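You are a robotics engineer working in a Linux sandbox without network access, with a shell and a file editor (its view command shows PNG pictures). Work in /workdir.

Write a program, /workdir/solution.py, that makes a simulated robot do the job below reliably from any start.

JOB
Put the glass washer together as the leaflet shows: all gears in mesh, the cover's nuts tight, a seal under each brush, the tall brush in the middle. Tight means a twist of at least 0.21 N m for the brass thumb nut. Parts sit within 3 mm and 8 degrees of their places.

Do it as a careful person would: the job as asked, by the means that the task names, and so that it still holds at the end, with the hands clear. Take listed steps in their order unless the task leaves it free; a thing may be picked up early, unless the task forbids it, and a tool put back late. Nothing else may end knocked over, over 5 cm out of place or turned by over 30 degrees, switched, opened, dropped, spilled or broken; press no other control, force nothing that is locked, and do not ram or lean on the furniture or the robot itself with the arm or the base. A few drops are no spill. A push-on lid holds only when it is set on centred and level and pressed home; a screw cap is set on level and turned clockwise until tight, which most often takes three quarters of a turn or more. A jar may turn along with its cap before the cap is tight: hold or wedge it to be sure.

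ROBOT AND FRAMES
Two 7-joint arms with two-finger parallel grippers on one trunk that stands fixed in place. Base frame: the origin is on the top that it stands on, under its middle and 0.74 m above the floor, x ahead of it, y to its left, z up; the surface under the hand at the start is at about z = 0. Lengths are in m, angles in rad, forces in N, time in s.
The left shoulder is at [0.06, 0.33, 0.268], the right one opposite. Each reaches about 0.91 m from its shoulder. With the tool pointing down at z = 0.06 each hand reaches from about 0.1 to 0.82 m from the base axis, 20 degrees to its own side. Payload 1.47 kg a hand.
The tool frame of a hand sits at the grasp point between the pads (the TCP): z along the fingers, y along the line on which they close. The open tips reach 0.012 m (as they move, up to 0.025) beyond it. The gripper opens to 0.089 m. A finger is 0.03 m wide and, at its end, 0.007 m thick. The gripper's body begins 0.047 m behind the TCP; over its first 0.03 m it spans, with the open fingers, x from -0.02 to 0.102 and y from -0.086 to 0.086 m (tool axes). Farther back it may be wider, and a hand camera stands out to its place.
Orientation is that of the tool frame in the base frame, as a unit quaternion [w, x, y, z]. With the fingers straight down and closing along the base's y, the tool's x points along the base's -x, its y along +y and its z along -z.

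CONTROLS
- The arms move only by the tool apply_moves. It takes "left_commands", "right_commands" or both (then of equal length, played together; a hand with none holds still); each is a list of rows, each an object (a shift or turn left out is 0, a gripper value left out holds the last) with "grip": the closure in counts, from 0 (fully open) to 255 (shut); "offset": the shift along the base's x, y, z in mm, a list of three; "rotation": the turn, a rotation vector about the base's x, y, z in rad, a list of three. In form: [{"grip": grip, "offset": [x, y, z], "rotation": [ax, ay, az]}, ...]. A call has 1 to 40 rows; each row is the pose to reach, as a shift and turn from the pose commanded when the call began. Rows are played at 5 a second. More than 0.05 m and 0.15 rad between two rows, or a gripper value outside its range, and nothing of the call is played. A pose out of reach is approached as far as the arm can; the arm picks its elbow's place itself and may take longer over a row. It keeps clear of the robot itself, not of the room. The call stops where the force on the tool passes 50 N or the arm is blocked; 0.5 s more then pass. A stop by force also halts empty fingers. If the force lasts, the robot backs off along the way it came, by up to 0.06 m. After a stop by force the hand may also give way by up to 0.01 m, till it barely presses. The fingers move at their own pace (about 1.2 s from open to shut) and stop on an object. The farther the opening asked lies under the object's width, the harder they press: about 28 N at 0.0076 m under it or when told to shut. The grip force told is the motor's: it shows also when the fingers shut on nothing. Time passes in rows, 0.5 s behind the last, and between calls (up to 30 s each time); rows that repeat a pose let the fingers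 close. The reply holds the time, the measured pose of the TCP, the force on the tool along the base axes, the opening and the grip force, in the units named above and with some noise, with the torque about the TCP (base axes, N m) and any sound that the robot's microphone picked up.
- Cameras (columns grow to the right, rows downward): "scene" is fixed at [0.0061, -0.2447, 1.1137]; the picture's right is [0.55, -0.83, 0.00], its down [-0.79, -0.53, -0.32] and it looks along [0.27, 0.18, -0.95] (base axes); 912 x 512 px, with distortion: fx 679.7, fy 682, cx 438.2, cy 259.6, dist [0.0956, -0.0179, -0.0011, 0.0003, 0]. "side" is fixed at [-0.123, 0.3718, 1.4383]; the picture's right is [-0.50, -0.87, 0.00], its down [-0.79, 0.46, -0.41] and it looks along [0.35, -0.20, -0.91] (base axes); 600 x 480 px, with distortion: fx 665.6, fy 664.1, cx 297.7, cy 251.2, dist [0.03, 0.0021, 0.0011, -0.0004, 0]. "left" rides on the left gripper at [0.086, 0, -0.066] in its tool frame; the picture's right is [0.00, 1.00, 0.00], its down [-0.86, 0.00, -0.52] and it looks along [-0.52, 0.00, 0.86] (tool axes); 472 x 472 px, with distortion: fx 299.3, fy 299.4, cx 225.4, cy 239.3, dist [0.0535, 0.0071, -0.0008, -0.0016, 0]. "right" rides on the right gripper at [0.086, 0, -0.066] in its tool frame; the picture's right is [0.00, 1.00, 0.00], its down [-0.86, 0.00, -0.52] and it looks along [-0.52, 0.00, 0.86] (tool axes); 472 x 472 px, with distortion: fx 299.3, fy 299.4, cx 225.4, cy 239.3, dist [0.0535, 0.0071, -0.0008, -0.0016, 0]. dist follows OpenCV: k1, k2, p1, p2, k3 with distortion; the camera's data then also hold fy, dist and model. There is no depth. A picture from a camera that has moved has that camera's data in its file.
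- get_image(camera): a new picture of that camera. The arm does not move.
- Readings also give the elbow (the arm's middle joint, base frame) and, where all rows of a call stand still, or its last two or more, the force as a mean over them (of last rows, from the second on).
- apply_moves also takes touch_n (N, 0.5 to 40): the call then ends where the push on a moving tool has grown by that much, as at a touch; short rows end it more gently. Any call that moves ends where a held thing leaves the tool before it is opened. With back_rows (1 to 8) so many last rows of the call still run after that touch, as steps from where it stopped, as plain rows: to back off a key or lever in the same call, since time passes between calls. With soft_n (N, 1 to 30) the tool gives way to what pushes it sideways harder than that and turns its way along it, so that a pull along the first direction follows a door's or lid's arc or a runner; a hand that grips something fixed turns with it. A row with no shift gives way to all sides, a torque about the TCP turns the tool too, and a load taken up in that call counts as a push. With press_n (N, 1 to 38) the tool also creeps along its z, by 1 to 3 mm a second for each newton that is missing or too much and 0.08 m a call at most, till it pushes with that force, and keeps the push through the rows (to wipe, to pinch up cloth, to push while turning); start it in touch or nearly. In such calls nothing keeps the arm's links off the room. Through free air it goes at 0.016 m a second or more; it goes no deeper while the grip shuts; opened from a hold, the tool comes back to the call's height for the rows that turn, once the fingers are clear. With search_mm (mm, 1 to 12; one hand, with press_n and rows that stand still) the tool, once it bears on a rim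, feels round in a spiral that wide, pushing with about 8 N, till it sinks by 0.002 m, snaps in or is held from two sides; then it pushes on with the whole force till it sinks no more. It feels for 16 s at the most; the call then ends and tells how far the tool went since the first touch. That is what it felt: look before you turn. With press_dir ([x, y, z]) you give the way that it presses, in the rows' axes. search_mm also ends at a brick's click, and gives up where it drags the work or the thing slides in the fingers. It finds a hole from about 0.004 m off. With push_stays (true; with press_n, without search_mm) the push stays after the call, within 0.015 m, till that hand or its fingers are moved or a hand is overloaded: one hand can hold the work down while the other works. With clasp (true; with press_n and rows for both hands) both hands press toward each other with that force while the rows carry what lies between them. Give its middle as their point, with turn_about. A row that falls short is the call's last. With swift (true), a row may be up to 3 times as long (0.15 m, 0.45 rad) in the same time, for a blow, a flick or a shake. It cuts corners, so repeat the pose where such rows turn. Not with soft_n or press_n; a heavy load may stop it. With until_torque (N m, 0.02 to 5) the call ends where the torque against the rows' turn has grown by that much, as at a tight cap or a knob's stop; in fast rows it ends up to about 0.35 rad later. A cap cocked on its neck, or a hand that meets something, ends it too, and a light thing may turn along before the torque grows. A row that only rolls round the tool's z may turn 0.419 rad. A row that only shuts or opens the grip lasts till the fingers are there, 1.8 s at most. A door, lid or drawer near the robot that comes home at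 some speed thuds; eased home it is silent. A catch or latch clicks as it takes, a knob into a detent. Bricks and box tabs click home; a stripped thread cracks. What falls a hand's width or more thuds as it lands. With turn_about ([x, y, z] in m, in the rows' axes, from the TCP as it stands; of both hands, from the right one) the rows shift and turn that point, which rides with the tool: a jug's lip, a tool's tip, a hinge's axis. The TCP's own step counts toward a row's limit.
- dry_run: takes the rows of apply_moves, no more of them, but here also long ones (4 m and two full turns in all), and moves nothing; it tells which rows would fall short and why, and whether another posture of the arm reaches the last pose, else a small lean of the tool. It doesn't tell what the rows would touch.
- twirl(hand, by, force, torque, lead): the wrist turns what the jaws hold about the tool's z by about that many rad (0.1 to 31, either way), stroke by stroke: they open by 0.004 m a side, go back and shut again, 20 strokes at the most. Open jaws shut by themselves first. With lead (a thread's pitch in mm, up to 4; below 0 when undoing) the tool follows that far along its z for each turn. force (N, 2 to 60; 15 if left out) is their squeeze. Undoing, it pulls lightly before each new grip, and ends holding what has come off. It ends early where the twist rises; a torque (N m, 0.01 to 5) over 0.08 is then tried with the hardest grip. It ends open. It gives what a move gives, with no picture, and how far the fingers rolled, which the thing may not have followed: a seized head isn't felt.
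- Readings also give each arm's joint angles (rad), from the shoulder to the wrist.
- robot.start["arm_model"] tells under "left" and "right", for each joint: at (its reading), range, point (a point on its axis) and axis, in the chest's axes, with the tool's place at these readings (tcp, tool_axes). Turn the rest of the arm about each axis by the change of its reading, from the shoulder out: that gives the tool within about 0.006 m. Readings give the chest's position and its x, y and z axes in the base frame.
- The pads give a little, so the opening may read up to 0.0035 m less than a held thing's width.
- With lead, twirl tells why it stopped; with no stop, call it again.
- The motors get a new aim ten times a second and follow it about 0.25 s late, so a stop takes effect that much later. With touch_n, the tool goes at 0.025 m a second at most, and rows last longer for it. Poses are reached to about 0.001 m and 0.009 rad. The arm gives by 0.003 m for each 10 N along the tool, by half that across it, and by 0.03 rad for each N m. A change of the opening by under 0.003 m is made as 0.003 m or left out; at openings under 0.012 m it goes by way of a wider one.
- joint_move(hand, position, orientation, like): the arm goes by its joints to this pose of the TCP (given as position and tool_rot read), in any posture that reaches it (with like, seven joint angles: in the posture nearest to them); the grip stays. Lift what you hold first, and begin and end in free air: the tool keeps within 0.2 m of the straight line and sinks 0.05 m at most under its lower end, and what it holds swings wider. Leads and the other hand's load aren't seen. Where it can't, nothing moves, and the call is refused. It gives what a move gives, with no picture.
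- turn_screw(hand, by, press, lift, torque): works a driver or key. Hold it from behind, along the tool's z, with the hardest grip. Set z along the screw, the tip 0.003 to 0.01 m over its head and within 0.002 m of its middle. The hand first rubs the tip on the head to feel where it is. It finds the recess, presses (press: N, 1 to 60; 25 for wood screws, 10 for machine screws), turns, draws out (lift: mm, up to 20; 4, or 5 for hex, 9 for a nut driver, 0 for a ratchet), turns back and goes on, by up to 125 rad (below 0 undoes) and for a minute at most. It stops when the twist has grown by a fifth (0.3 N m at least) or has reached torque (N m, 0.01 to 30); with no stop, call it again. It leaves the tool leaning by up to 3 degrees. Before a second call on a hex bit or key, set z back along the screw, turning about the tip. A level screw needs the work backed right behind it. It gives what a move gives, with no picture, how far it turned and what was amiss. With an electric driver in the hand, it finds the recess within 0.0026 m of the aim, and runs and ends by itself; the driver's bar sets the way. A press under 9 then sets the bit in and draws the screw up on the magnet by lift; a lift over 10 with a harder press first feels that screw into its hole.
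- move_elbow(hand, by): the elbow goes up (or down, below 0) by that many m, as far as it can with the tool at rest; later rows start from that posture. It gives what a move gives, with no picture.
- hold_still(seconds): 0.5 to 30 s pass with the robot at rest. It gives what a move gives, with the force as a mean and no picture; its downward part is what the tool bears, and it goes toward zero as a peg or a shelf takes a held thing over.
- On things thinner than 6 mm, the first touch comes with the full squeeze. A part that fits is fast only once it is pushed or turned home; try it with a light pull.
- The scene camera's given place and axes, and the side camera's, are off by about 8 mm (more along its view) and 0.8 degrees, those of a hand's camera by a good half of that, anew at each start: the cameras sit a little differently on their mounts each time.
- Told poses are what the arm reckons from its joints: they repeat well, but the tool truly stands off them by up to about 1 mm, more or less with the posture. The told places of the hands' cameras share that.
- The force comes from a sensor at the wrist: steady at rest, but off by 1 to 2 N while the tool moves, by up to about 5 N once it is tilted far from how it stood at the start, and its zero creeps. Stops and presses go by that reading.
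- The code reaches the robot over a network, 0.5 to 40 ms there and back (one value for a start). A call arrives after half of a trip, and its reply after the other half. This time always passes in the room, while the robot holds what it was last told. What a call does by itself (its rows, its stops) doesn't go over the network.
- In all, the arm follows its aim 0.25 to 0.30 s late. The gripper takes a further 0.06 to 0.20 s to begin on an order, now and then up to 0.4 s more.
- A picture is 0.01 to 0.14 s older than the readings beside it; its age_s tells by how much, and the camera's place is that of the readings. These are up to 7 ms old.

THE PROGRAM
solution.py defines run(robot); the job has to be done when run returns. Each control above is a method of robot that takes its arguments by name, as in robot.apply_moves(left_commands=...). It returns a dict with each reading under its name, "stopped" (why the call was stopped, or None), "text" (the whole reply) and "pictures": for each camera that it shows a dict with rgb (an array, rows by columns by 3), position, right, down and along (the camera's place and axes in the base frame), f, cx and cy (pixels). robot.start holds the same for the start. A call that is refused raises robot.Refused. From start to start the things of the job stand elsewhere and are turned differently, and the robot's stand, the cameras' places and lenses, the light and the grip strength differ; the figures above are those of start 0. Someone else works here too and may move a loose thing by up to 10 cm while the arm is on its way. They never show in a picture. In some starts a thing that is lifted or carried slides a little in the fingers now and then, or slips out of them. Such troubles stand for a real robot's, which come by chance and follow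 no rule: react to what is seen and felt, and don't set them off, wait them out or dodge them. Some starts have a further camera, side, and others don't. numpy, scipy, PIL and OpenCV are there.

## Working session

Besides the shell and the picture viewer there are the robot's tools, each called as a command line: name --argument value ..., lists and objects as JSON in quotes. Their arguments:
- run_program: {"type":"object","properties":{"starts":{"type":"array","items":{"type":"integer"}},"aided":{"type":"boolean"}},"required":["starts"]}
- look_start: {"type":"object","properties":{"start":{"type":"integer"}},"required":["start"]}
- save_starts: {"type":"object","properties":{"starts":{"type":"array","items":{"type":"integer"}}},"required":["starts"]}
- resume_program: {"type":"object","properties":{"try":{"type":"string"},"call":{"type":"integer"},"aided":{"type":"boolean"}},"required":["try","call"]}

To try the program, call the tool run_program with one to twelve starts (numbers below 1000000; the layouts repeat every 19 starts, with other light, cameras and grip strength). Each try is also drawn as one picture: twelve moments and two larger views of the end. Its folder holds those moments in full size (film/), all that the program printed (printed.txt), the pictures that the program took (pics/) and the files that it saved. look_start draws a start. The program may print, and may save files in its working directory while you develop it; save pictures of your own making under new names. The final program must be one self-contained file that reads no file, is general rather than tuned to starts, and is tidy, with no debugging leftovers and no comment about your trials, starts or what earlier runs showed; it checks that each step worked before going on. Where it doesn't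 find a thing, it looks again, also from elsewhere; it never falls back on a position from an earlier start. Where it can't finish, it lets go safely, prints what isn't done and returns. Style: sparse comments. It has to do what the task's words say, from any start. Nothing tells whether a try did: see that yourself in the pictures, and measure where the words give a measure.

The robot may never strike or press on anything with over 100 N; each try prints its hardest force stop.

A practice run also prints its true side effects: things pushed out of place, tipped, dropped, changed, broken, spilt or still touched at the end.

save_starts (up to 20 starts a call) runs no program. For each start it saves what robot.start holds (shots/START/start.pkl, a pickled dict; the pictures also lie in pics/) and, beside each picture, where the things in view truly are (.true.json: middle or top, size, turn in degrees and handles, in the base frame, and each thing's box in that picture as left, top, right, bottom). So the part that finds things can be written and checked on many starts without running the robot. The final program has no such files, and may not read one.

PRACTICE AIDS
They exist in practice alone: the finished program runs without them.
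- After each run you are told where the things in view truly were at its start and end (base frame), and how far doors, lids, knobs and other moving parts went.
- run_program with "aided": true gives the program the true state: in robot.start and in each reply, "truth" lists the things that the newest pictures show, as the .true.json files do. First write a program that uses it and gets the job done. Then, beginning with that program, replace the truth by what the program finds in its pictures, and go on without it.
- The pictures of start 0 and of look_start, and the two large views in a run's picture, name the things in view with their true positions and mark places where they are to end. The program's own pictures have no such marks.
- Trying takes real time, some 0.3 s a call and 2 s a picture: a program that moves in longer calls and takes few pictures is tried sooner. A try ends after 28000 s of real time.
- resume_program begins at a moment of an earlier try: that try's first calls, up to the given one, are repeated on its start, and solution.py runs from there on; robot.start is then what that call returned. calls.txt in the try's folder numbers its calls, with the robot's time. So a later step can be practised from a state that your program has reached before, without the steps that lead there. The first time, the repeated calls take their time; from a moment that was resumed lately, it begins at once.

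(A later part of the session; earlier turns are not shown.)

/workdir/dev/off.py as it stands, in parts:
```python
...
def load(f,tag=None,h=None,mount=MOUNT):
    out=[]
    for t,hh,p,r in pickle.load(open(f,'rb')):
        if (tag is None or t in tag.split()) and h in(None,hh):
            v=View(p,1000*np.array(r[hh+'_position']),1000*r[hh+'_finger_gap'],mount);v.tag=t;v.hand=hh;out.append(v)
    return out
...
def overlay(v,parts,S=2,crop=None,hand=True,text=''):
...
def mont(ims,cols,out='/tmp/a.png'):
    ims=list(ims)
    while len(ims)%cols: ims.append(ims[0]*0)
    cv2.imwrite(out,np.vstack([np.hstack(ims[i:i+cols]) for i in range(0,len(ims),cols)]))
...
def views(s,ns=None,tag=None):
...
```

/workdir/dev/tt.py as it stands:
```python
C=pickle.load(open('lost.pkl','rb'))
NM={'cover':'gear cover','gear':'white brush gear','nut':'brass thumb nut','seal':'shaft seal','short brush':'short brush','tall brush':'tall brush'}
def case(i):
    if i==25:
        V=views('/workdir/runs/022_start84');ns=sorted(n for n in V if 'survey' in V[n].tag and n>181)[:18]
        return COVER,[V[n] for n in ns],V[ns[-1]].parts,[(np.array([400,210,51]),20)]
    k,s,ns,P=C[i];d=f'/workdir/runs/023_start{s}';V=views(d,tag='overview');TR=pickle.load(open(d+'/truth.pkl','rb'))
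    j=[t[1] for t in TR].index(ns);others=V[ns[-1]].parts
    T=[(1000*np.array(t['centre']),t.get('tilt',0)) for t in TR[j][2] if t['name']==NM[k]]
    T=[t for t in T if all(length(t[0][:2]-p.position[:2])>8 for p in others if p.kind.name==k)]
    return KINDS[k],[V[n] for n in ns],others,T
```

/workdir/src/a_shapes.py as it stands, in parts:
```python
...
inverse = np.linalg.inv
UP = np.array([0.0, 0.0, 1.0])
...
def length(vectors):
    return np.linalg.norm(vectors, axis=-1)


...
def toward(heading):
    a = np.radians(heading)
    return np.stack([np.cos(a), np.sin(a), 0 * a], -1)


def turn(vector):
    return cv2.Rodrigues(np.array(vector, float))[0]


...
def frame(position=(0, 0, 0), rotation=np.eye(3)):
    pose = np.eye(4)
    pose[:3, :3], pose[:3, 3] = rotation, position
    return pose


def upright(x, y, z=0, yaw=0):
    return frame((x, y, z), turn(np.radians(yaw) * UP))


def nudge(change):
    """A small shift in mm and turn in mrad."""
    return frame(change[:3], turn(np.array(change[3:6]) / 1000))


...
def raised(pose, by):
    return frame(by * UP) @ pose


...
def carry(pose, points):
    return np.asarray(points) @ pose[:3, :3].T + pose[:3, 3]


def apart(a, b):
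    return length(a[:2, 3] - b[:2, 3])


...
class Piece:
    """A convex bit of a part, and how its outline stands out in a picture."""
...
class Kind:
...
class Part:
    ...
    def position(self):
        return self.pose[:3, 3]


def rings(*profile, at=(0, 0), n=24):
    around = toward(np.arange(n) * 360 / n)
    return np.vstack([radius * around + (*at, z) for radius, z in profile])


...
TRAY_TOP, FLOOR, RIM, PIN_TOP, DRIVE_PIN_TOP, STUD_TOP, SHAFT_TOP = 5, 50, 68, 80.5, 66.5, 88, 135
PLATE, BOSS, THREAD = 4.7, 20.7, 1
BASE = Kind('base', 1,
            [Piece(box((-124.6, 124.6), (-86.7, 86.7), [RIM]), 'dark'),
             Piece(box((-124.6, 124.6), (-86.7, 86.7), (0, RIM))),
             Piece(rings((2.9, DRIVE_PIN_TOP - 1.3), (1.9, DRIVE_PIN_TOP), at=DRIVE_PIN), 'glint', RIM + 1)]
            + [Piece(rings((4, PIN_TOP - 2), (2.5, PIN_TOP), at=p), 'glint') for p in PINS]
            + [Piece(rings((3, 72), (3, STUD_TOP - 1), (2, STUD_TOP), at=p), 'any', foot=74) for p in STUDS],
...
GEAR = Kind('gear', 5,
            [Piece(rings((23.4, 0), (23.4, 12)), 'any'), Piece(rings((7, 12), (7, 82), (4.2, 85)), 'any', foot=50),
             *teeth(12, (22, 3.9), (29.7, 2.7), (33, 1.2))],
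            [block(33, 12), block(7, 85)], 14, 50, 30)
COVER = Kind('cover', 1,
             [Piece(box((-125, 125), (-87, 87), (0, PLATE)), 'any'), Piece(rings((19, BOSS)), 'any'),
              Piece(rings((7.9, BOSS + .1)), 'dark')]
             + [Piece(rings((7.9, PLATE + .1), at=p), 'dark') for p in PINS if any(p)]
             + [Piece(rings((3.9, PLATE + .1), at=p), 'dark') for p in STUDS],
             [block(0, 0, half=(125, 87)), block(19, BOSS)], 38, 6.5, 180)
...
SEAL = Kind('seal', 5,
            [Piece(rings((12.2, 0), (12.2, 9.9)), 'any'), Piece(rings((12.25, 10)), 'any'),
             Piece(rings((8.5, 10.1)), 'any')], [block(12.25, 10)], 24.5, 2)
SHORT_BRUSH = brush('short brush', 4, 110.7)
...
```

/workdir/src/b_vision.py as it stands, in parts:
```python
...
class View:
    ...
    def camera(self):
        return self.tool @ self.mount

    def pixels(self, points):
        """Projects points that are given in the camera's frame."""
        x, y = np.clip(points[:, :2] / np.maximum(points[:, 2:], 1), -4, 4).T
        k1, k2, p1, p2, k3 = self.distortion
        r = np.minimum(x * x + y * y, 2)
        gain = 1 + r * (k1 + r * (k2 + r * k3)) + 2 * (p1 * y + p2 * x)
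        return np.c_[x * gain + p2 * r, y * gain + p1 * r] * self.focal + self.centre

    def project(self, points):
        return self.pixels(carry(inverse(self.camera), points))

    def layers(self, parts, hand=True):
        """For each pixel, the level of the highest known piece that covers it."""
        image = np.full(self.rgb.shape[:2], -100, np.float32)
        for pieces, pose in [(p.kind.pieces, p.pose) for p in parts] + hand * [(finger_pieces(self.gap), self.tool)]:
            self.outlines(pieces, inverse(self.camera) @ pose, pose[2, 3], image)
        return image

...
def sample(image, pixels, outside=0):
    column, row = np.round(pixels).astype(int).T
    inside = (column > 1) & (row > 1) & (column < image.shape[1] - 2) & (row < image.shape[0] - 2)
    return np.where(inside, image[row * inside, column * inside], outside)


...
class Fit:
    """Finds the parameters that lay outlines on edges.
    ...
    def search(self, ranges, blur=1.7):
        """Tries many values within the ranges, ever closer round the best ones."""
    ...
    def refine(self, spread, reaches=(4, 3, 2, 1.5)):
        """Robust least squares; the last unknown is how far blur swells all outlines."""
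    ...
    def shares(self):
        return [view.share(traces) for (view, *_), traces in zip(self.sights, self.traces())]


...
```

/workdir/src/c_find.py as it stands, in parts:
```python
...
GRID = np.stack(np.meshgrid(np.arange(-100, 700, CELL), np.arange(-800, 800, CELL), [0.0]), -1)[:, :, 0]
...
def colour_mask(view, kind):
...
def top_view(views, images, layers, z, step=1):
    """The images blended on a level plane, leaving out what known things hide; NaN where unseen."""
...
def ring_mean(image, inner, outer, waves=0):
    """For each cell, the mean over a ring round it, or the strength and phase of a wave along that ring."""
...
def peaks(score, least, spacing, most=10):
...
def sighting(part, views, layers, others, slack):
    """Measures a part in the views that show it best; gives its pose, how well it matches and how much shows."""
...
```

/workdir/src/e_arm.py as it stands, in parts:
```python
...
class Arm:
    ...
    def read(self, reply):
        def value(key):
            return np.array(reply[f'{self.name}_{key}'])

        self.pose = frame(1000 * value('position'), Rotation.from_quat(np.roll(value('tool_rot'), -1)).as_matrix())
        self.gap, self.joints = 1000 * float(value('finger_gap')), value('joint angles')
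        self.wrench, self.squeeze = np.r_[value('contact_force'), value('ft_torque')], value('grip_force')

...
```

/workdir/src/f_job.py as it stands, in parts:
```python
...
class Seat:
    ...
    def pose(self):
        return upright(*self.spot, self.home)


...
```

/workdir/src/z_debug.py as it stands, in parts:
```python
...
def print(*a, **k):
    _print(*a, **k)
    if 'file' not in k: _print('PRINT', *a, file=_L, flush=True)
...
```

View /tmp/a.png

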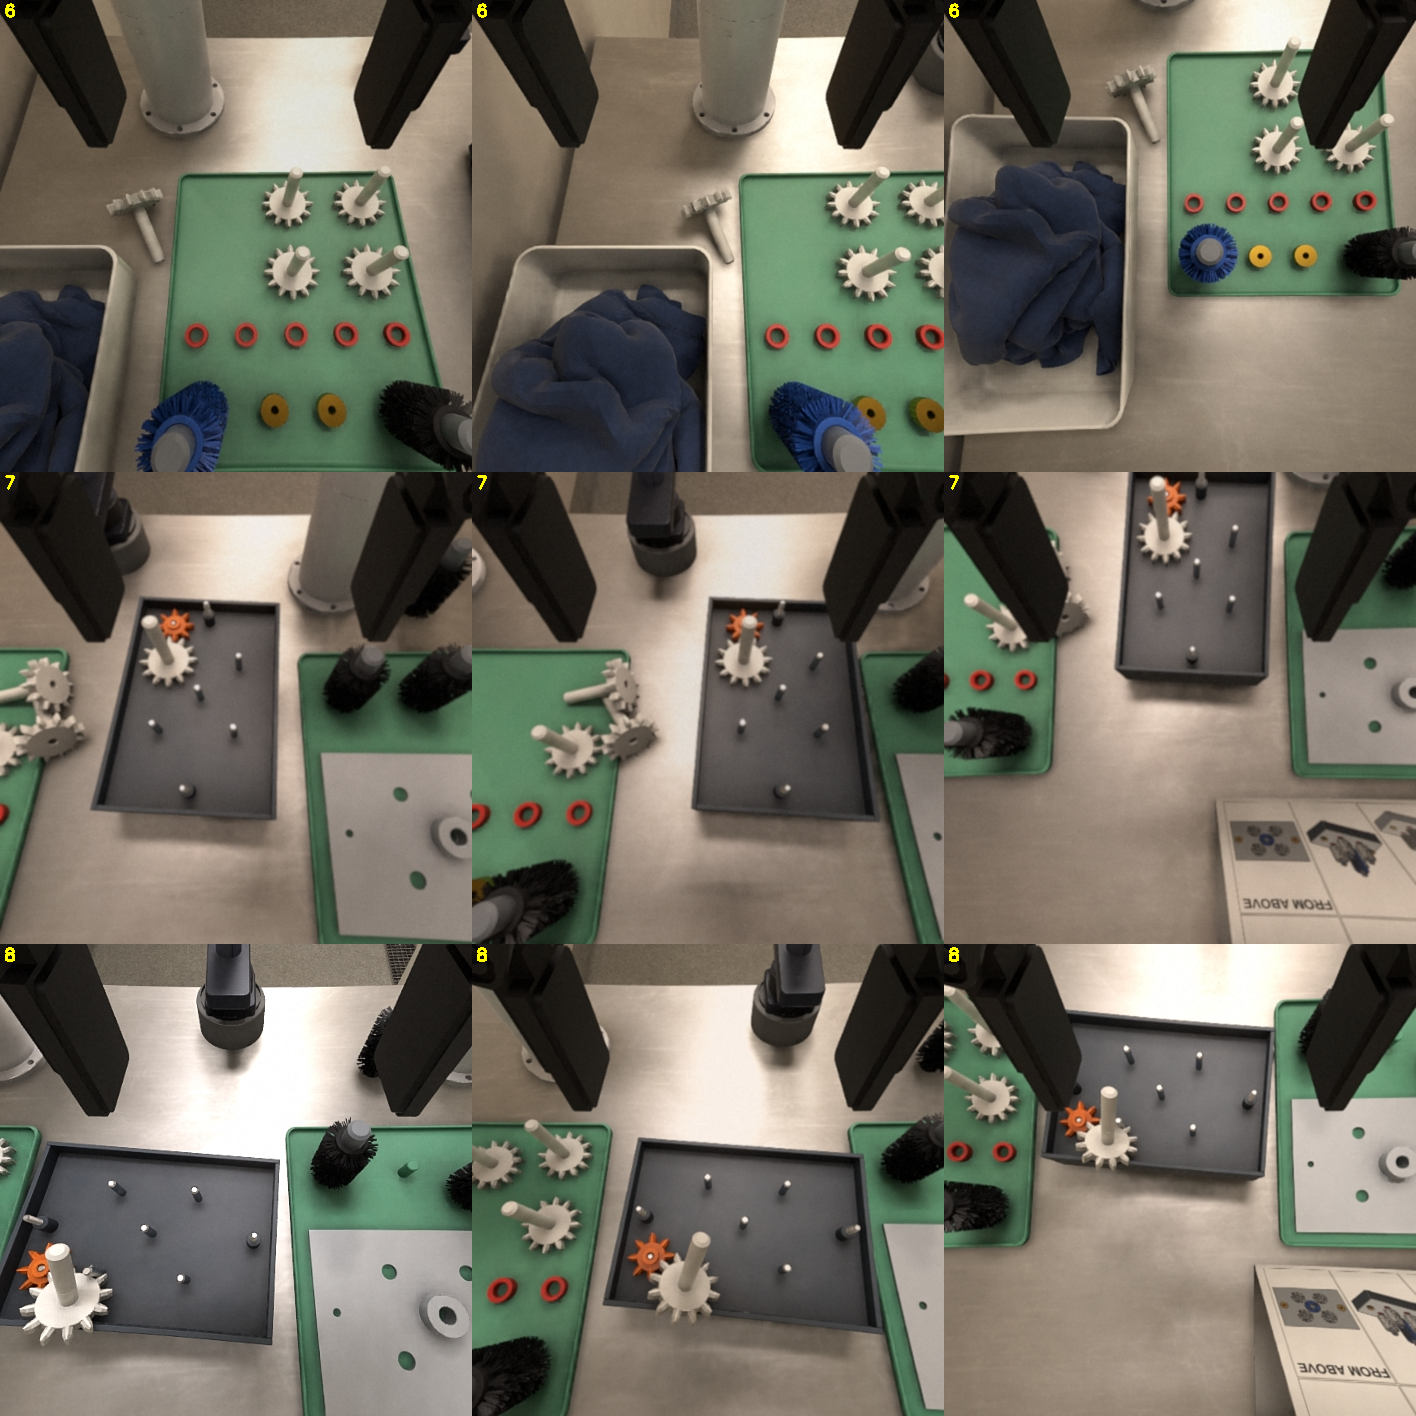

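```bash
cd /workdir/dev; cat >> tt.py <<'E'
_case=case
def case(i):
    if i==26:
        V=views('/workdir/runs/024_start114',tag='survey');ns=sorted(n for n in V if n>630)[:18]
        return SHORT_BRUSH,[V[n] for n in ns],V[ns[-1]].parts,[(np.array([261,452,35]),95)]
    return _case(i)
E
cat > proto.py <<'E'
import scipy.fft as sf
def tilt_of(pose): return np.degrees(np.arccos(np.clip(pose[2,2],-1,1)))
def grain(image):
    down, across = np.gradient(cv2.GaussianBlur(image, (5, 5), 1))
    slope = np.nan_to_num(across + 1j * down)
    return sf.fft2(slope ** 2 / (abs(slope) ** 2 + .03))
N=224;SC=160
def spot_toppled(kind, views, layers):
    u, v = np.meshgrid(*2*[(np.arange(N) - N/2) / SC])
    rays = np.dstack([u, v, 1 - (u * u + v * v) / 4]).reshape(-1, 3)
    grains=[]
    for view, levels in zip(views, layers):
        image = view.rgb[..., 0] ** .5 if kind in (GEAR, COVER) else 2.0*colour_mask(view, kind)
        image = np.where(levels > (RIM+PLATE+1), np.nan, cv2.GaussianBlur(image,(0,0),.8))
        grains.append(grain(sample(image, view.pixels(100 * rays), np.nan).reshape(N, N).astype(np.float32)))
    grains=np.array(grains,np.complex64)
    pieces = kind.pieces[1:3] if kind is COVER else kind.pieces
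    found=[];blank=views[0].layers([],hand=False)
    mid=kind.height if kind is COVER else kind.height/2
    for distance, tilt in product((235,270,310,355,405), range(0,181,20)):
        if kind is COVER and tilt<120: continue
        for heading in np.linspace(0,360,int(24*np.sin(np.radians(tilt)))+1,endpoint=False):
            attitude = frame(rotation=turn(np.radians(tilt)*toward(heading))) @ upright(0,0,-mid)
            traces = views[0].traces(pieces, raised(attitude,distance),0,blank)
            template=np.zeros((N,N),np.complex64);n=0
            for t in traces:
                c=np.round((t.pixels-views[0].centre)/views[0].focal*SC).astype(int)
                np.add.at(template,(c[:,1],c[:,0]),(t.normals@(1,1j))**2);n+=len(c)
            scores=sf.ifft2(grains*sf.fft2(template).conj()).real.reshape(len(views),-1)/n
            for view,score in zip(views,scores):
                ray=rays[score.argmax()]
                across=np.cross(UP,ray)
                sight=view.camera@frame(distance*ray,turn(across/(length(across)+1e-9)*np.arctan2(length(across),ray[2])))
                found.append((score.max(),sight,attitude,view,n))
    return sorted(found,key=lambda f:-f[0])
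E
cat tt.py proto.py - <<'E' | ./py
for i in (0,1,2,4,5,25,6,7,8,9,10,11,12,15,16,17,18,19,20,22,23,24,26):
    k,V,O,T=case(i);t=time.time();F=spot_toppled(k,V,[v.layers(O) for v in V])
    F=[f for f in F if -25<f[1][2,3]<170]
    r=[next(((j,round(f[0],2),int(tilt_of(f[1]@f[2]))) for j,f in enumerate(F) if length((inverse(f[1])@np.r_[t0[0],1])[:2])<18),None) for t0 in T]
    print(i,k.name,'%.0fs'%(time.time()-t),r,'top',[(round(f[0],2),f[1][:3,3].round(),int(tilt_of(f[1]@f[2]))) for f in F[:1]])
E
```

```text
0 cover 1s [(0, np.float32(0.89), 38)] top [(np.float32(0.89), array([387., 271.,  15.]), 38)]
1 cover 1s [(0, np.float32(0.74), 9)] top [(np.float32(0.74), array([461., 166.,  79.]), 9)]
2 cover 1s [(1, np.float32(0.73), 60)] top [(np.float32(0.74), array([468., 147.,  -8.]), 63)]
4 cover 1s [(0, np.float32(0.7), 69)] top [(np.float32(0.7), array([428., 238.,  34.]), 69)]
5 cover 1s [(0, np.float32(0.78), 19)] top [(np.float32(0.78), array([ 497., -141.,   45.]), 19)]
25 cover 4s [(0, np.float32(0.83), 16)] top [(np.float32(0.83), array([400., 211.,  56.]), 16)]
6 gear 5s [(6, np.float32(0.54), 97)] top [(np.float32(0.56), array([ 164., -255.,   34.]), 63)]
7 gear 5s [(101, np.float32(0.43), 61), (150, np.float32(0.39), 76), None] top [(np.float32(0.74), array([412., 221., 123.]), 103)]
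8 gear 5s [None, (86, np.float32(0.46), 37)] top [(np.float32(0.73), array([459.,   8., 131.]), 109)]
9 nut 3s [] top [(np.float32(0.76), array([485., -36.,  -8.]), 142)]
10 nut 3s [] top [(np.float32(0.46), array([ 522., -139.,   20.]), 166)]
11 nut 3s [] top [(np.float32(0.83), array([391., -18.,  90.]), 171)]
12 nut 3s [] top [(np.float32(0.82), array([451., -26.,  69.]), 9)]
15 seal 3s [(68, np.float32(0.72), 21), None, (1331, np.float32(0.29), 66)] top [(np.float32(0.81), array([ 406., -152.,   72.]), 151)]
16 seal 3s [(422, np.float32(0.57), 98)] top [(np.float32(0.81), array([ 256., -163.,   50.]), 29)]
17 seal 3s [(9, np.float32(0.79), 172)] top [(np.float32(0.82), array([ 457., -183.,  -24.]), 131)]
18 short brush 3s [(0, np.float32(0.49), 139)] top [(np.float32(0.49), array([495.,  12.,  40.]), 139)]
19 short brush 3s [(0, np.float32(0.43), 57), (26, np.float32(0.32), 111)] top [(np.float32(0.43), array([261., 230.,  65.]), 57)]
20 short brush 3s [(0, np.float32(0.41), 56)] top [(np.float32(0.41), array([464.,  12.,  49.]), 56)]
22 short brush 3s [(1, np.float32(0.57), 69), (24, np.float32(0.45), 3)] top [(np.float32(0.57), array([232., 257.,   4.]), 158)]
23 tall brush 3s [] top [(np.float32(0.46), array([ 498., -270.,   60.]), 95)]
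24 tall brush 3s [] top [(np.float32(0.51), array([ 260., -316.,   52.]), 119)]
26 short brush 13s [(14, np.float32(0.41), 106)] top [(np.float32(0.47), array([ 335., -531.,    5.]), 104)]
```

```bash
cd /workdir/dev; cat > proto.py <<'E'
import scipy.fft as sf
def tilt_of(pose): return np.degrees(np.arccos(np.clip(pose[2,2],-1,1)))
def grain(image):
    down, across = np.gradient(cv2.GaussianBlur(image, (5, 5), 1))
    slope = np.nan_to_num(across + 1j * down)
    return sf.fft2(slope ** 2 / (abs(slope) ** 2 + .03))
N=256;SC=190
def spot_toppled(kind, views, others):
    u, v = np.meshgrid(*2*[(np.arange(N) - N/2) / SC])
    rays = np.dstack([u, v, 1 - (u * u + v * v) / 4]).reshape(-1, 3)
    grains=[]
    for view in views:
        image = view.rgb[..., 0] ** .5 if kind in (GEAR, COVER) else 2.0*colour_mask(view, kind)
        known = view.layers([p for p in others if p.kind is not BASE and p.kind is not COVER]) > -50
        known = known | (cv2.morphologyEx(view.layers(others), cv2.MORPH_GRADIENT, np.ones((3,3)))>0)*(kind in (GEAR,))
        image = np.where(known, np.nan, cv2.GaussianBlur(image,(0,0),2.5 if kind.height>100 else .6))
        grains.append(grain(sample(image, view.pixels(100 * rays), np.nan).reshape(N, N).astype(np.float32)))
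    grains=np.array(grains,np.complex64)
    pieces = [Piece(p.points,'any',p.level) for p in (kind.pieces[1:3] if kind is COVER else kind.pieces[:1] if kind.height>100 else kind.pieces)]
    found=[];blank=views[0].layers([],hand=False)
    mid=kind.height if kind is COVER else kind.height/2
    for distance in (235,270,310,355,405):
      pts=np.array([carry(view.camera,distance*rays) for view in views])
      ok=(pts[...,2]>-20)&(pts[...,2]<160)&(pts[...,0]>110)
      for tilt in range(120*(kind is COVER),181,20):
        for heading in np.linspace(0,360,int(24*np.sin(np.radians(tilt)))+1,endpoint=False):
            attitude = frame(rotation=turn(np.radians(tilt)*toward(heading))) @ upright(0,0,-mid)
            t, = views[0].traces(pieces, raised(attitude,distance),0,blank)
            template=np.zeros((N,N),np.complex64)
            c=np.round((t.pixels-views[0].centre)/views[0].focal*SC).astype(int)
            w=(t.normals@(1,1j))**2;w=w-w.mean()*.7
            np.add.at(template,(c[:,1],c[:,0]),w/abs(w).sum())
            scores=sf.ifft2(grains*sf.fft2(template).conj()).real.reshape(len(views),-1)*ok
            for view,score in zip(views,scores):
                ray=rays[score.argmax()]
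                across=np.cross(UP,ray)
                sight=view.camera@frame(distance*ray,turn(across/(length(across)+1e-9)*np.arctan2(length(across),ray[2])))
                found.append((float(score.max()),sight,attitude,view))
    return sorted(found,key=lambda f:-f[0])
E
cat tt.py proto.py - <<'E' | ./py
ims=[]
for i in (6,7,8,9,10,11,12,15,16,17,18,19,20,22,23,24,26):
    k,V,O,T=case(i);t=time.time();F=spot_toppled(k,V,O)
    r=[next(((j,round(f[0],2),int(tilt_of(f[1]@f[2]))) for j,f in enumerate(F) if length((inverse(f[1])@np.r_[t0[0],1])[:2])<18),None) for t0 in T]
    print(i,k.name,'%.0fs'%(time.time()-t),r,'top',[(round(f[0],2),f[1][:3,3].round(),int(tilt_of(f[1]@f[2]))) for f in F[:1]])
    f=F[0];ims.append(overlay(f[3],[Part(k,f[1]@f[2])],S=1 if k.height>50 else 3,crop=(f[1][:3,3],220),hand=False,text=str(i)))
mont(ims,6)
E
```

```text
6 gear 6s [(1, 0.48, 126)] top [(0.48, array([ 199., -286.,   19.]), 89)]
7 gear 5s [(4, 0.41, 68), (59, 0.31, 121), None] top [(0.47, array([593., 221.,  49.]), 87)]
8 gear 6s [None, (67, 0.3, 37)] top [(0.48, array([446., -10., 131.]), 106)]
9 nut 4s [] top [(0.13, array([592., 145.,   8.]), 26)]
10 nut 4s [] top [(0.22, array([ 549., -114.,   14.]), 44)]
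11 nut 4s [] top [(0.73, array([391., -18.,  90.]), 171)]
12 nut 4s [] top [(0.67, array([456., -27.,  69.]), 32)]
15 seal 4s [(0, 0.68, 10), None, (58, 0.6, 166)] top [(0.68, array([ 373., -101.,   16.]), 10)]
16 seal 4s [(0, 0.34, 153)] top [(0.34, array([ 368., -108.,    8.]), 153)]
17 seal 4s [(0, 0.73, 172)] top [(0.73, array([ 433., -124.,   35.]), 172)]
18 short brush 4s [(0, 0.63, 137)] top [(0.63, array([495.,  30.,  40.]), 137)]
19 short brush 4s [(23, 0.4, 35), (1, 0.5, 65)] top [(0.52, array([127.,  13., 114.]), 52)]
20 short brush 3s [(0, 0.53, 27)] top [(0.53, array([449.,  14.,  80.]), 27)]
22 short brush 3s [(0, 0.71, 72), (149, 0.43, 3)] top [(0.71, array([273., 236.,  75.]), 72)]
23 tall brush 3s [] top [(0.54, array([ 508., -276.,    9.]), 39)]
24 tall brush 3s [] top [(0.66, array([ 246., -343.,    8.]), 121)]
26 short brush 13s [(0, 0.6, 34)] top [(0.6, array([294., 451., 104.]), 34)]
```

View /tmp/a.png

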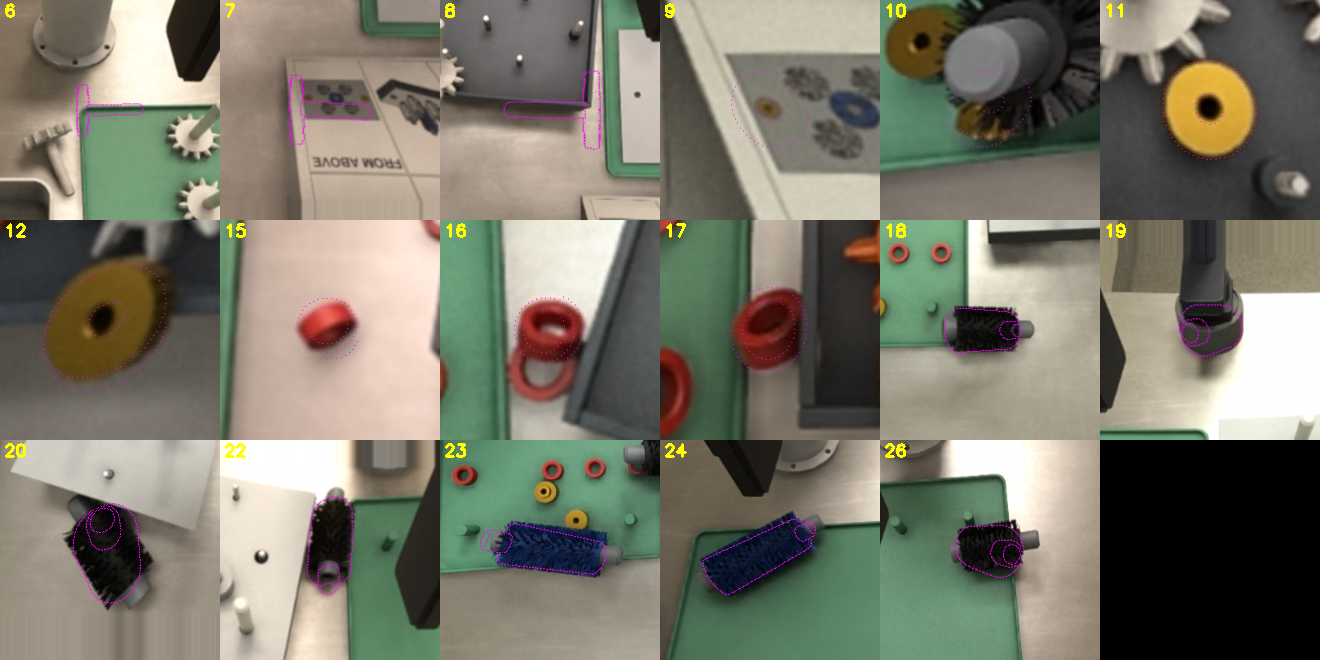

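```bash
cd /workdir/dev; cat > proto.py <<'E'
def tilt_of(pose): return np.degrees(np.arccos(np.clip(pose[2,2],-1,1)))
def grain(image):
    down, across = np.gradient(cv2.GaussianBlur(image, (5, 5), 1))
    slope = np.nan_to_num(across + 1j * down)
    return slope ** 2 / (abs(slope) ** 2 + .03)

def evidence(kind, view, others):
    image = view.rgb[..., 0] ** .5
    if kind is COVER:
        return image
    known = view.layers([p for p in others if p.kind is not BASE and p.kind is not COVER]) > -50
    if kind is GEAR:
        known |= cv2.morphologyEx(view.layers(others), cv2.MORPH_GRADIENT, np.ones((3,3)))>0
        level = (15 * image).astype(np.uint8)
        mask = cv2.absdiff(level, cv2.medianBlur(level, 11)) > 7
        bend = grain(image)
        mask = mask * (1 - abs(cv2.blur(bend.real,(15,15))+1j*cv2.blur(bend.imag,(15,15)))/(cv2.blur(abs(bend),(15,15))+1e-3))
    else:
        mask = colour_mask(view, kind)
    return mask * (cv2.blur(known * 1.0, (9, 9)) < .01)

def hints(kind, views, others, likely):
    layers = [view.layers([p for p in others if p.kind.height>100]) for view in views]
    images = [evidence(kind, view, others) for view in views]
    heights, scores = np.arange(10, 161, 6), []
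    for z in heights:
        seen = top_view(views, images, layers, z)
        if kind is COVER:
            edges = grain(seen).conj()
            scores.append(sum((ring_mean(edges.real, r - 2, r + 1, 2) + 1j * ring_mean(edges.imag, r - 2, r + 1, 2)).real for r in (8, 19)) / 2)
        else:
            scores.append(ring_mean(seen ** 2, 0, max(kind.radius, kind.height / 3) // 2 * 2))
    S=np.max(scores, 0) * likely
    return [(GRID[cell] + heights[np.argmax(scores, 0)[cell]] * UP,S[cell]) for cell in peaks(S, .002, 50, 5)]
def likely(O):
    return (GRID[...,0]>110)&((GRID[...,0]<560)|(GRID[...,1]<0))
E
cat tt.py proto.py - <<'E' | ./py
H={}
for i in (0,1,2,3,4,5,25,6,7,8,9,10,11,12,15,16,17,18,19,20,21,22,23,24,26):
    k,V,O,T=case(i);t=time.time();F=H[i]=hints(k,V,O,likely(O))
    r=[min(((int(length(f[0]-t0[0])),j) for j,f in enumerate(F)),default=None) for t0 in T]
    print(i,k.name,'%.0fs'%(time.time()-t),r,' '.join('(%d,%d,%d)%.3f'%(*f[0],f[1]) for f in F))
pickle.dump(H,open('hints.pkl','wb'))
E
```

```text
0 cover 7s [(5, 0)] (388,268,28)0.932 (396,-184,10)0.656 (322,90,34)0.573 (198,30,82)0.547 (234,100,34)0.530
1 cover 7s [(16, 0)] (458,166,100)0.713 (450,-120,10)0.633 (444,-62,16)0.614 (260,62,82)0.575 (324,128,106)0.552
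2 cover 7s [(8, 0)] (374,186,52)0.730 (342,-290,16)0.647 (340,-238,10)0.643 (236,-36,88)0.580 (260,42,124)0.567
3 cover 7s [(11, 0)] (412,360,34)0.836 (322,324,160)0.573 (224,92,46)0.541 (318,378,160)0.539 (256,510,10)0.509
4 cover 7s [(6, 0)] (432,220,64)0.699 (394,-226,10)0.626 (394,-172,10)0.615 (320,178,160)0.585 (412,54,64)0.570
5 cover 7s [(18, 0)] (494,-138,64)0.812 (374,-160,82)0.690 (400,-336,10)0.626 (522,-180,34)0.535 (316,72,148)0.525
25 cover 19s [(7, 0)] (400,212,58)0.876 (482,-184,118)0.687 (420,-288,16)0.621 (414,-178,16)0.620 (424,-342,16)0.619
6 gear 4s [(44, 0)] (236,-372,10)0.125 (564,-434,10)0.082 (284,-356,70)0.074 (548,-384,112)0.054 (212,-328,10)0.039
7 gear 4s [(41, 0), (44, 0), (300, 4)] (250,-34,46)0.102 (558,234,88)0.075 (112,20,118)0.071 (558,296,112)0.070 (208,-62,10)0.067
8 gear 4s [(441, 2), (42, 2)] (558,96,76)0.087 (112,170,160)0.082 (402,-130,64)0.068 (558,44,160)0.060 (146,10,160)0.054
9 nut 4s [] (556,168,106)0.018 (556,104,94)0.015
10 nut 4s [] (556,-116,16)0.134 (532,-72,88)0.088 (554,244,130)0.032 (556,180,124)0.025 (524,-22,160)0.013
11 nut 4s [] (392,-14,58)0.768 (532,136,10)0.018 (554,64,10)0.012 (510,88,136)0.008 (512,36,130)0.007
12 nut 5s [] (454,-24,70)0.823 (458,-74,10)0.064 (438,24,160)0.053 (558,174,100)0.014 (556,120,112)0.014
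15 seal 4s [(2, 0), (266, 0), (5, 1)] (370,-104,10)0.607 (318,-52,10)0.098 (380,-54,106)0.036
16 seal 4s [(7, 0)] (364,-106,16)0.101 (406,-78,154)0.004 (372,-40,154)0.002
17 seal 3s [(4, 0)] (434,-126,22)0.304 (454,-80,160)0.005
18 short brush 4s [(10, 0)] (496,28,22)0.836 (112,-2,106)0.660 (162,-10,148)0.395 (494,-22,22)0.305 (144,38,130)0.246
19 short brush 4s [(57, 2), (29, 3)] (112,12,100)0.838 (162,14,148)0.696 (266,228,76)0.288 (502,10,10)0.282 (138,58,130)0.278
20 short brush 4s [(15, 0)] (454,-6,10)0.902 (112,20,100)0.896 (162,24,148)0.728 (452,44,112)0.485 (498,18,10)0.308
21 short brush 3s [(71, 2)] (112,2,106)0.695 (162,6,148)0.591 (368,22,58)0.413 (134,48,124)0.278 (208,-14,160)0.268
22 short brush 4s [(2, 1), (60, 3)] (112,30,100)0.865 (224,248,28)0.771 (162,40,148)0.717 (370,18,70)0.564 (272,232,76)0.551
23 tall brush 4s [] (508,-274,22)0.574 (484,-230,106)0.477 (536,-232,22)0.354 (488,-320,10)0.351 (538,-316,10)0.281
24 tall brush 4s [] (256,-364,10)0.700 (280,-320,58)0.602 (228,-322,16)0.491 (318,-286,118)0.411 (306,-366,40)0.360
26 short brush 22s [(19, 0)] (258,450,16)0.932 (474,-518,64)0.594 (154,-18,148)0.557 (466,-568,10)0.528 (162,56,160)0.515
```

```bash
cd /workdir/dev; cat > proto2.py <<'E'
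def attitudes(kind):
    for tilt in range(0, 31 if kind is COVER else 91 if kind is SEAL else 121 if kind.height>50 else 181, 30):
        for heading in np.linspace(0, 360, int(11.9 * np.sin(np.radians(tilt))) + 1, endpoint=False):
            for spin in np.arange(0, 180 if kind is COVER else 1, 20):
                yield frame(rotation=turn(np.radians(tilt) * toward(heading))) @ upright(0, 0, 0, spin)

def measure_toppled(kind, point, views, others):
    layers = [view.layers(others) for view in views]
    around = point + rings((kind.radius + kind.height / 2, 0))
    worth = [(sample(levels, view.project(around), np.inf) < point[2] + 40).mean() ** 3 / length(view.camera[:3, 3] - point) for view, levels in zip(views, layers)]
    pieces = [Piece(p.points, p.contrast, p.level) for p in kind.pieces]
    sights = [(views[k], pieces, point[2] + kind.radius, layers[k]) for k in np.argsort(worth)[-4:] if worth[k] > .3 * max(worth)]
    anchor = upright(0, 0, -BOSS if kind is COVER else -pieces[0].points[:, 2].mean())
    size = 10 + kind.height / 6
    def attempt(attitude):
        def pose(x): return frame(point) @ nudge(x) @ attitude @ anchor
        fit = Fit(sights, lambda x: [inverse(view.camera) @ pose(x) for view, *_ in sights], 6)
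        fit.search((size*.7, size*.7, size*1.4, 280, 280, 280), 5).search((3,3,6,120,120,120),2).refine([30] * 3 + [500] * 3)
        return float(np.mean(fit.shares())), pose(fit.x)
    return sorted(map(attempt, attitudes(kind)), key=lambda r: -r[0]), sights[-1][0]
E
cat > t2.py <<'E'
H=pickle.load(open('hints.pkl','rb'));ims=[]
for i,j in eval(sys.argv[1]):
    k,V,O,T=case(i);t=time.time();F,v=measure_toppled(k,H[i][j][0],V,O)
    ax=F[0][1][:3,2];G=[f for f in F if f[1][:3,2]@ax<.95 or length(f[1][:3,3]-F[0][1][:3,3])>10]
    print(i,j,k.name,'%.0fs'%(time.time()-t),[t[1] for t in T],' '.join('(%d,%d,%d)t%d %.2f'%(*carry(f[1],(0,0,k.height/2)),tilt_of(f[1]),f[0]) for f in F[:3]+G[:1]),flush=True)
    ims.append(overlay(v,[Part(k,F[0][1])],S=.5 if k is COVER else 1.5 if k.height>50 else 3,crop=(carry(F[0][1],(0,0,k.height/2)),220),hand=False,text=str(i)))
mont(ims,6,sys.argv[2])
E
(cat tt.py proto.py proto2.py t2.py | ./py '[(0,0),(1,0),(2,0),(4,0),(5,0),(25,0),(6,0),(7,0),(8,2),(6,1),(7,1),(4,1)]' /tmp/b1.png > /tmp/o1) & cat tt.py proto.py proto2.py t2.py | ./py '[(11,0),(12,0),(15,0),(16,0),(17,0),(18,0),(19,2),(20,0),(22,1),(23,0),(24,0),(26,0)]' /tmp/b2.png > /tmp/o2; wait; cat /tmp/o1 /tmp/o2; python -c "
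import cv2,numpy as np;cv2.imwrite('/tmp/a.png',np.vstack([cv2.imread('/tmp/b%d.png'%i) for i in (1,2)]))"
```

```text
0 0 cover 6s [0] (388,266,22)t0 0.96 (388,266,22)t0 0.96 (388,266,22)t0 0.96 (389,271,16)t19 0.42
1 0 cover 7s [34] (455,165,84)t34 0.85 (455,165,84)t34 0.85 (455,165,84)t34 0.85 (448,168,77)t26 0.42
2 0 cover 18s [15] (377,178,55)t15 0.88 (377,178,55)t15 0.88 (377,178,55)t15 0.88 (374,185,37)t15 0.55
4 0 cover 11s [18] (431,214,60)t17 0.92 (431,214,60)t17 0.92 (431,214,60)t17 0.92 (428,213,43)t16 0.41
5 0 cover 7s [25] (493,-138,46)t24 0.92 (493,-138,46)t24 0.92 (493,-138,46)t24 0.92 (489,-132,37)t14 0.46
25 0 cover 26s [20] (400,210,51)t14 0.96 (400,210,51)t14 0.96 (400,210,51)t14 0.96 (399,207,38)t8 0.45
6 0 gear 9s [110] (276,-354,20)t109 0.75 (274,-355,20)t116 0.69 (274,-355,20)t116 0.68 (279,-353,18)t77 0.52
7 0 gear 3s [105, 106, 110] (253,-68,22)t105 0.76 (253,-68,22)t105 0.74 (253,-68,22)t104 0.74 (255,-65,27)t70 0.65
8 2 gear 10s [17, 30] (385,-122,104)t29 0.86 (385,-122,104)t29 0.86 (385,-122,104)t29 0.86 (411,-118,101)t27 0.51
6 1 gear 3s [110] (590,-446,9)t71 0.53 (590,-445,10)t71 0.53 (590,-446,8)t70 0.53 (587,-460,-16)t74 0.51
7 1 gear 3s [105, 106, 110] (567,209,53)t87 0.57 (535,232,108)t110 0.53 (592,217,100)t75 0.53 (535,232,108)t110 0.53
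4 1 cover 14s [18] (390,-235,-20)t32 0.41 (393,-210,17)t19 0.38 (390,-221,2)t7 0.37 (393,-210,17)t19 0.38
11 0 nut 6s [] (389,-15,58)t3 0.88 (389,-14,58)t3 0.88 (389,-14,58)t2 0.88 (390,-14,73)t175 0.77
12 0 nut 7s [] (451,-23,74)t8 0.79 (451,-22,75)t0 0.79 (451,-23,73)t10 0.79 (452,-21,91)t176 0.69
15 0 seal 3s [90, 180, 180] (370,-103,10)t88 0.75 (370,-103,10)t88 0.72 (370,-103,10)t88 0.72 (371,-102,10)t103 0.60
16 0 seal 1s [134] (367,-108,1)t44 0.71 (362,-106,3)t85 0.68 (377,-105,60)t80 0.68 (362,-106,3)t85 0.68
17 0 seal 2s [57] (439,-132,8)t79 0.75 (441,-131,9)t79 0.75 (431,-128,3)t78 0.71 (431,-128,3)t78 0.71
18 0 short brush 2s [103] (493,35,-19)t75 0.78 (493,43,48)t137 0.68 (500,19,-36)t87 0.67 (493,43,48)t137 0.68
19 2 short brush 2s [50, 103] (276,214,46)t103 0.74 (276,213,44)t147 0.72 (276,213,47)t105 0.65 (276,213,44)t147 0.72
20 0 short brush 2s [90] (463,11,34)t68 0.79 (460,9,39)t75 0.76 (458,11,52)t83 0.70 (460,9,39)t75 0.76
22 1 short brush 6s [88, 0] (223,248,25)t85 0.59 (235,249,16)t118 0.57 (237,246,26)t75 0.54 (235,249,16)t118 0.57
23 0 tall brush 2s [] (507,-254,26)t82 0.73 (508,-254,25)t81 0.70 (507,-254,25)t82 0.70 (501,-262,57)t113 0.68
24 0 tall brush 2s [] (256,-337,34)t88 0.65 (241,-341,-22)t82 0.64 (290,-371,0)t48 0.61 (241,-341,-22)t82 0.64
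26 0 short brush 9s [95] (261,451,35)t83 0.83 (261,451,34)t83 0.82 (250,452,12)t80 0.55 (250,452,12)t80 0.55
```

View /tmp/a.png

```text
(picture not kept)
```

```bash
cd /workdir/dev; diff -rq ../src ../src_v5; ls proto*.py; ./py <<'E'
V=views(114)
ims=[]
P=Part(SHORT_BRUSH,np.eye(4))
for n in (624,747,886):
    ims.append(overlay(V[n],[],S=1,hand=False,text=str(n)))
mont(ims,3)
# shares of upright finds in recoveries
import re
for d in sorted(glob.glob('/workdir/runs/02[124]_start*')):
    L=open(d+'/log.txt').read()
    if 'Setback' not in L: continue
    W=views(d);ns=sorted(W);out=[]
    for a,b in zip(ns,ns[1:]):
        if 'recover/survey' in W[a].tag:
            for p in W[b].parts:
                if p.kind is not BASE and p.position[2]<75 and not any(q.kind is p.kind and apart(q.pose,p.pose)<5 for q in W[a].parts):
                    vs=[W[n] for n in ns if n<=a and 'recover/survey' in W[n].tag and a-n<15][-3:]
                    out.append('%s %.2f'%(p.kind.name[:5],sighting(p,vs,[v.layers(W[a].parts) for v in vs],W[a].parts,3)[1]))
    print(d[-8:],out)
E
```

```text
proto.py
proto2.py
_start69 ['gear 0.71']
_start71 ['gear 0.72', 'seal 0.81', 'seal 0.79']
_start72 []
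_start73 ['gear 0.70', 'seal 0.84', 'seal 0.86']
_start74 ['gear 0.68']
_start75 ['nut 0.88']
_start77 ['seal 0.83']
_start80 ['tall  0.81']
_start86 ['gear 0.72']
_start87 ['gear 0.67', 'seal 0.86', 'seal 0.86', 'seal 0.86', 'seal 0.83', 'seal 0.83', 'seal 0.86']
start106 ['gear 0.69']
start109 ['seal 0.84', 'seal 0.80']
start110 ['seal 0.76']
start111 ['nut 0.86']
_start76 ['seal 0.82']
_start81 ['gear 0.74']
_start83 ['seal 0.86']
_start84 []
start112 ['seal 0.84']
start114 ['short 0.54', 'short 0.56', 'short 0.53']
start115 ['seal 0.88']
start116 []
start117 ['seal 0.71']
start118 ['cover 0.99', 'seal 0.81']
start119 ['short 0.68']
start120 ['pinio 0.60']
start122 ['gear 0.78', 'nut 0.88']
```

View /tmp/a.png

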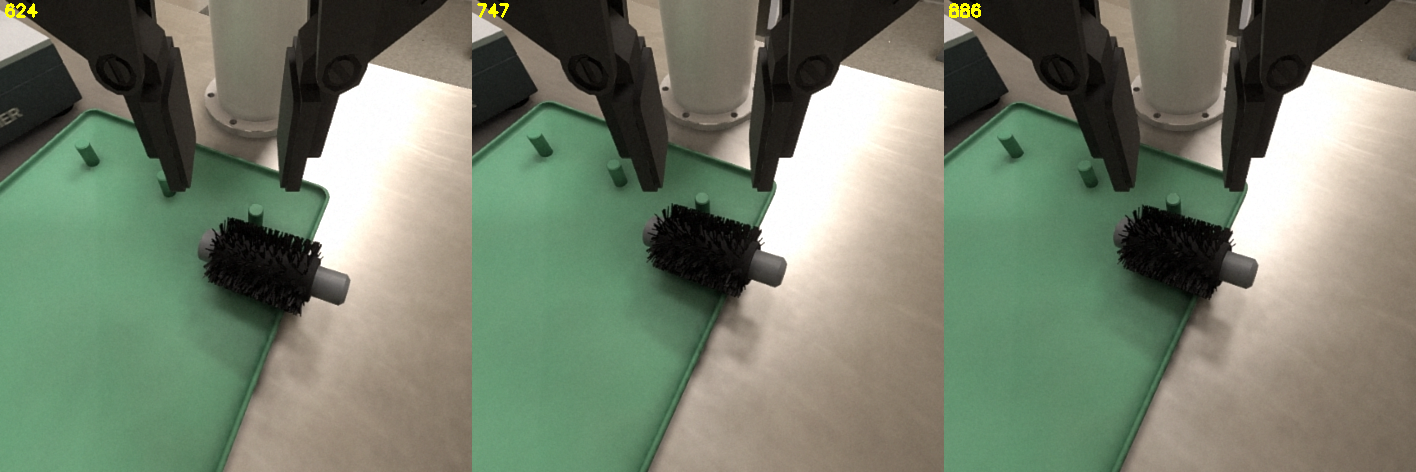

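```bash
cd /workdir/dev; cat tt.py proto.py proto2.py - <<'E' | ./py
k,V,O,T=case(26);W=views(114,ns=(624,747));H=pickle.load(open('hints.pkl','rb'))
F,v=measure_toppled(k,H[26][0][0],V,O);P=F[0][1]
V=sorted(V,key=lambda v:length(v.camera[:3,3]-P[:3,3]))[:6]+list(W.values())
best=[]
for r in (11,12,13,14,15):
  for h in (10,14):
    pcs=[Piece(rings((25,h),(25,87)),'fuzzy'),*k.pieces[1:2],Piece(rings((r,0),(r,h)),'any')]
    f=Fit([(v,pcs,0,v.layers([])) for v in V],lambda x:[inverse(v.camera)@P@nudge(x) for v in V],6).refine([10]*3+[200]*3,(5,4,3,2,1.5))
    Q=P@nudge(f.x);print(r,h,np.round(f.shares(),2),carry(Q,(0,0,55)),tilt_of(Q));best.append((np.mean(f.shares()),Q,pcs))
_,Q,pcs=max(best,key=lambda b:b[0]);K=Kind('x',1,pcs,k.blocks)
mont([overlay(v,[Part(K,Q)],S=2,crop=(carry(Q,(0,0,55)),330),hand=False) for v in V],4)
E
```

```text
11 10 [0.87 0.72 0.87 0.72 0.   0.86 0.92 0.9 ] [261.55 450.89  34.32] 82.76436549985168
11 14 [0.89 0.76 0.85 0.72 0.   0.85 0.89 0.89] [261.74 450.95  34.17] 82.6381826726797
12 10 [0.9  0.71 0.89 0.79 0.   0.89 0.93 0.91] [261.1  450.91  34.  ] 82.43647526821071
12 14 [0.88 0.68 0.88 0.77 0.   0.9  0.92 0.9 ] [261.19 450.95  33.88] 82.45228463918036
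13 10 [0.9  0.69 0.88 0.82 0.   0.88 0.93 0.91] [260.78 451.    33.54] 81.92325792372556
13 14 [0.9  0.72 0.87 0.83 0.   0.89 0.93 0.92] [260.76 451.01  33.56] 81.96983338082627
14 10 [0.89 0.63 0.88 0.74 0.   0.84 0.93 0.92] [260.5  451.11  33.03] 81.11678565813074
14 14 [0.86 0.6  0.87 0.78 0.   0.8  0.9  0.92] [260.4  451.08  33.08] 81.2665212602348
15 10 [0.84 0.57 0.82 0.75 0.   0.82 0.91 0.91] [260.19 451.24  32.39] 80.71877036365606
15 14 [0.81 0.57 0.78 0.73 0.   0.79 0.87 0.88] [260.4  451.26  32.45] 80.6282044157101
```

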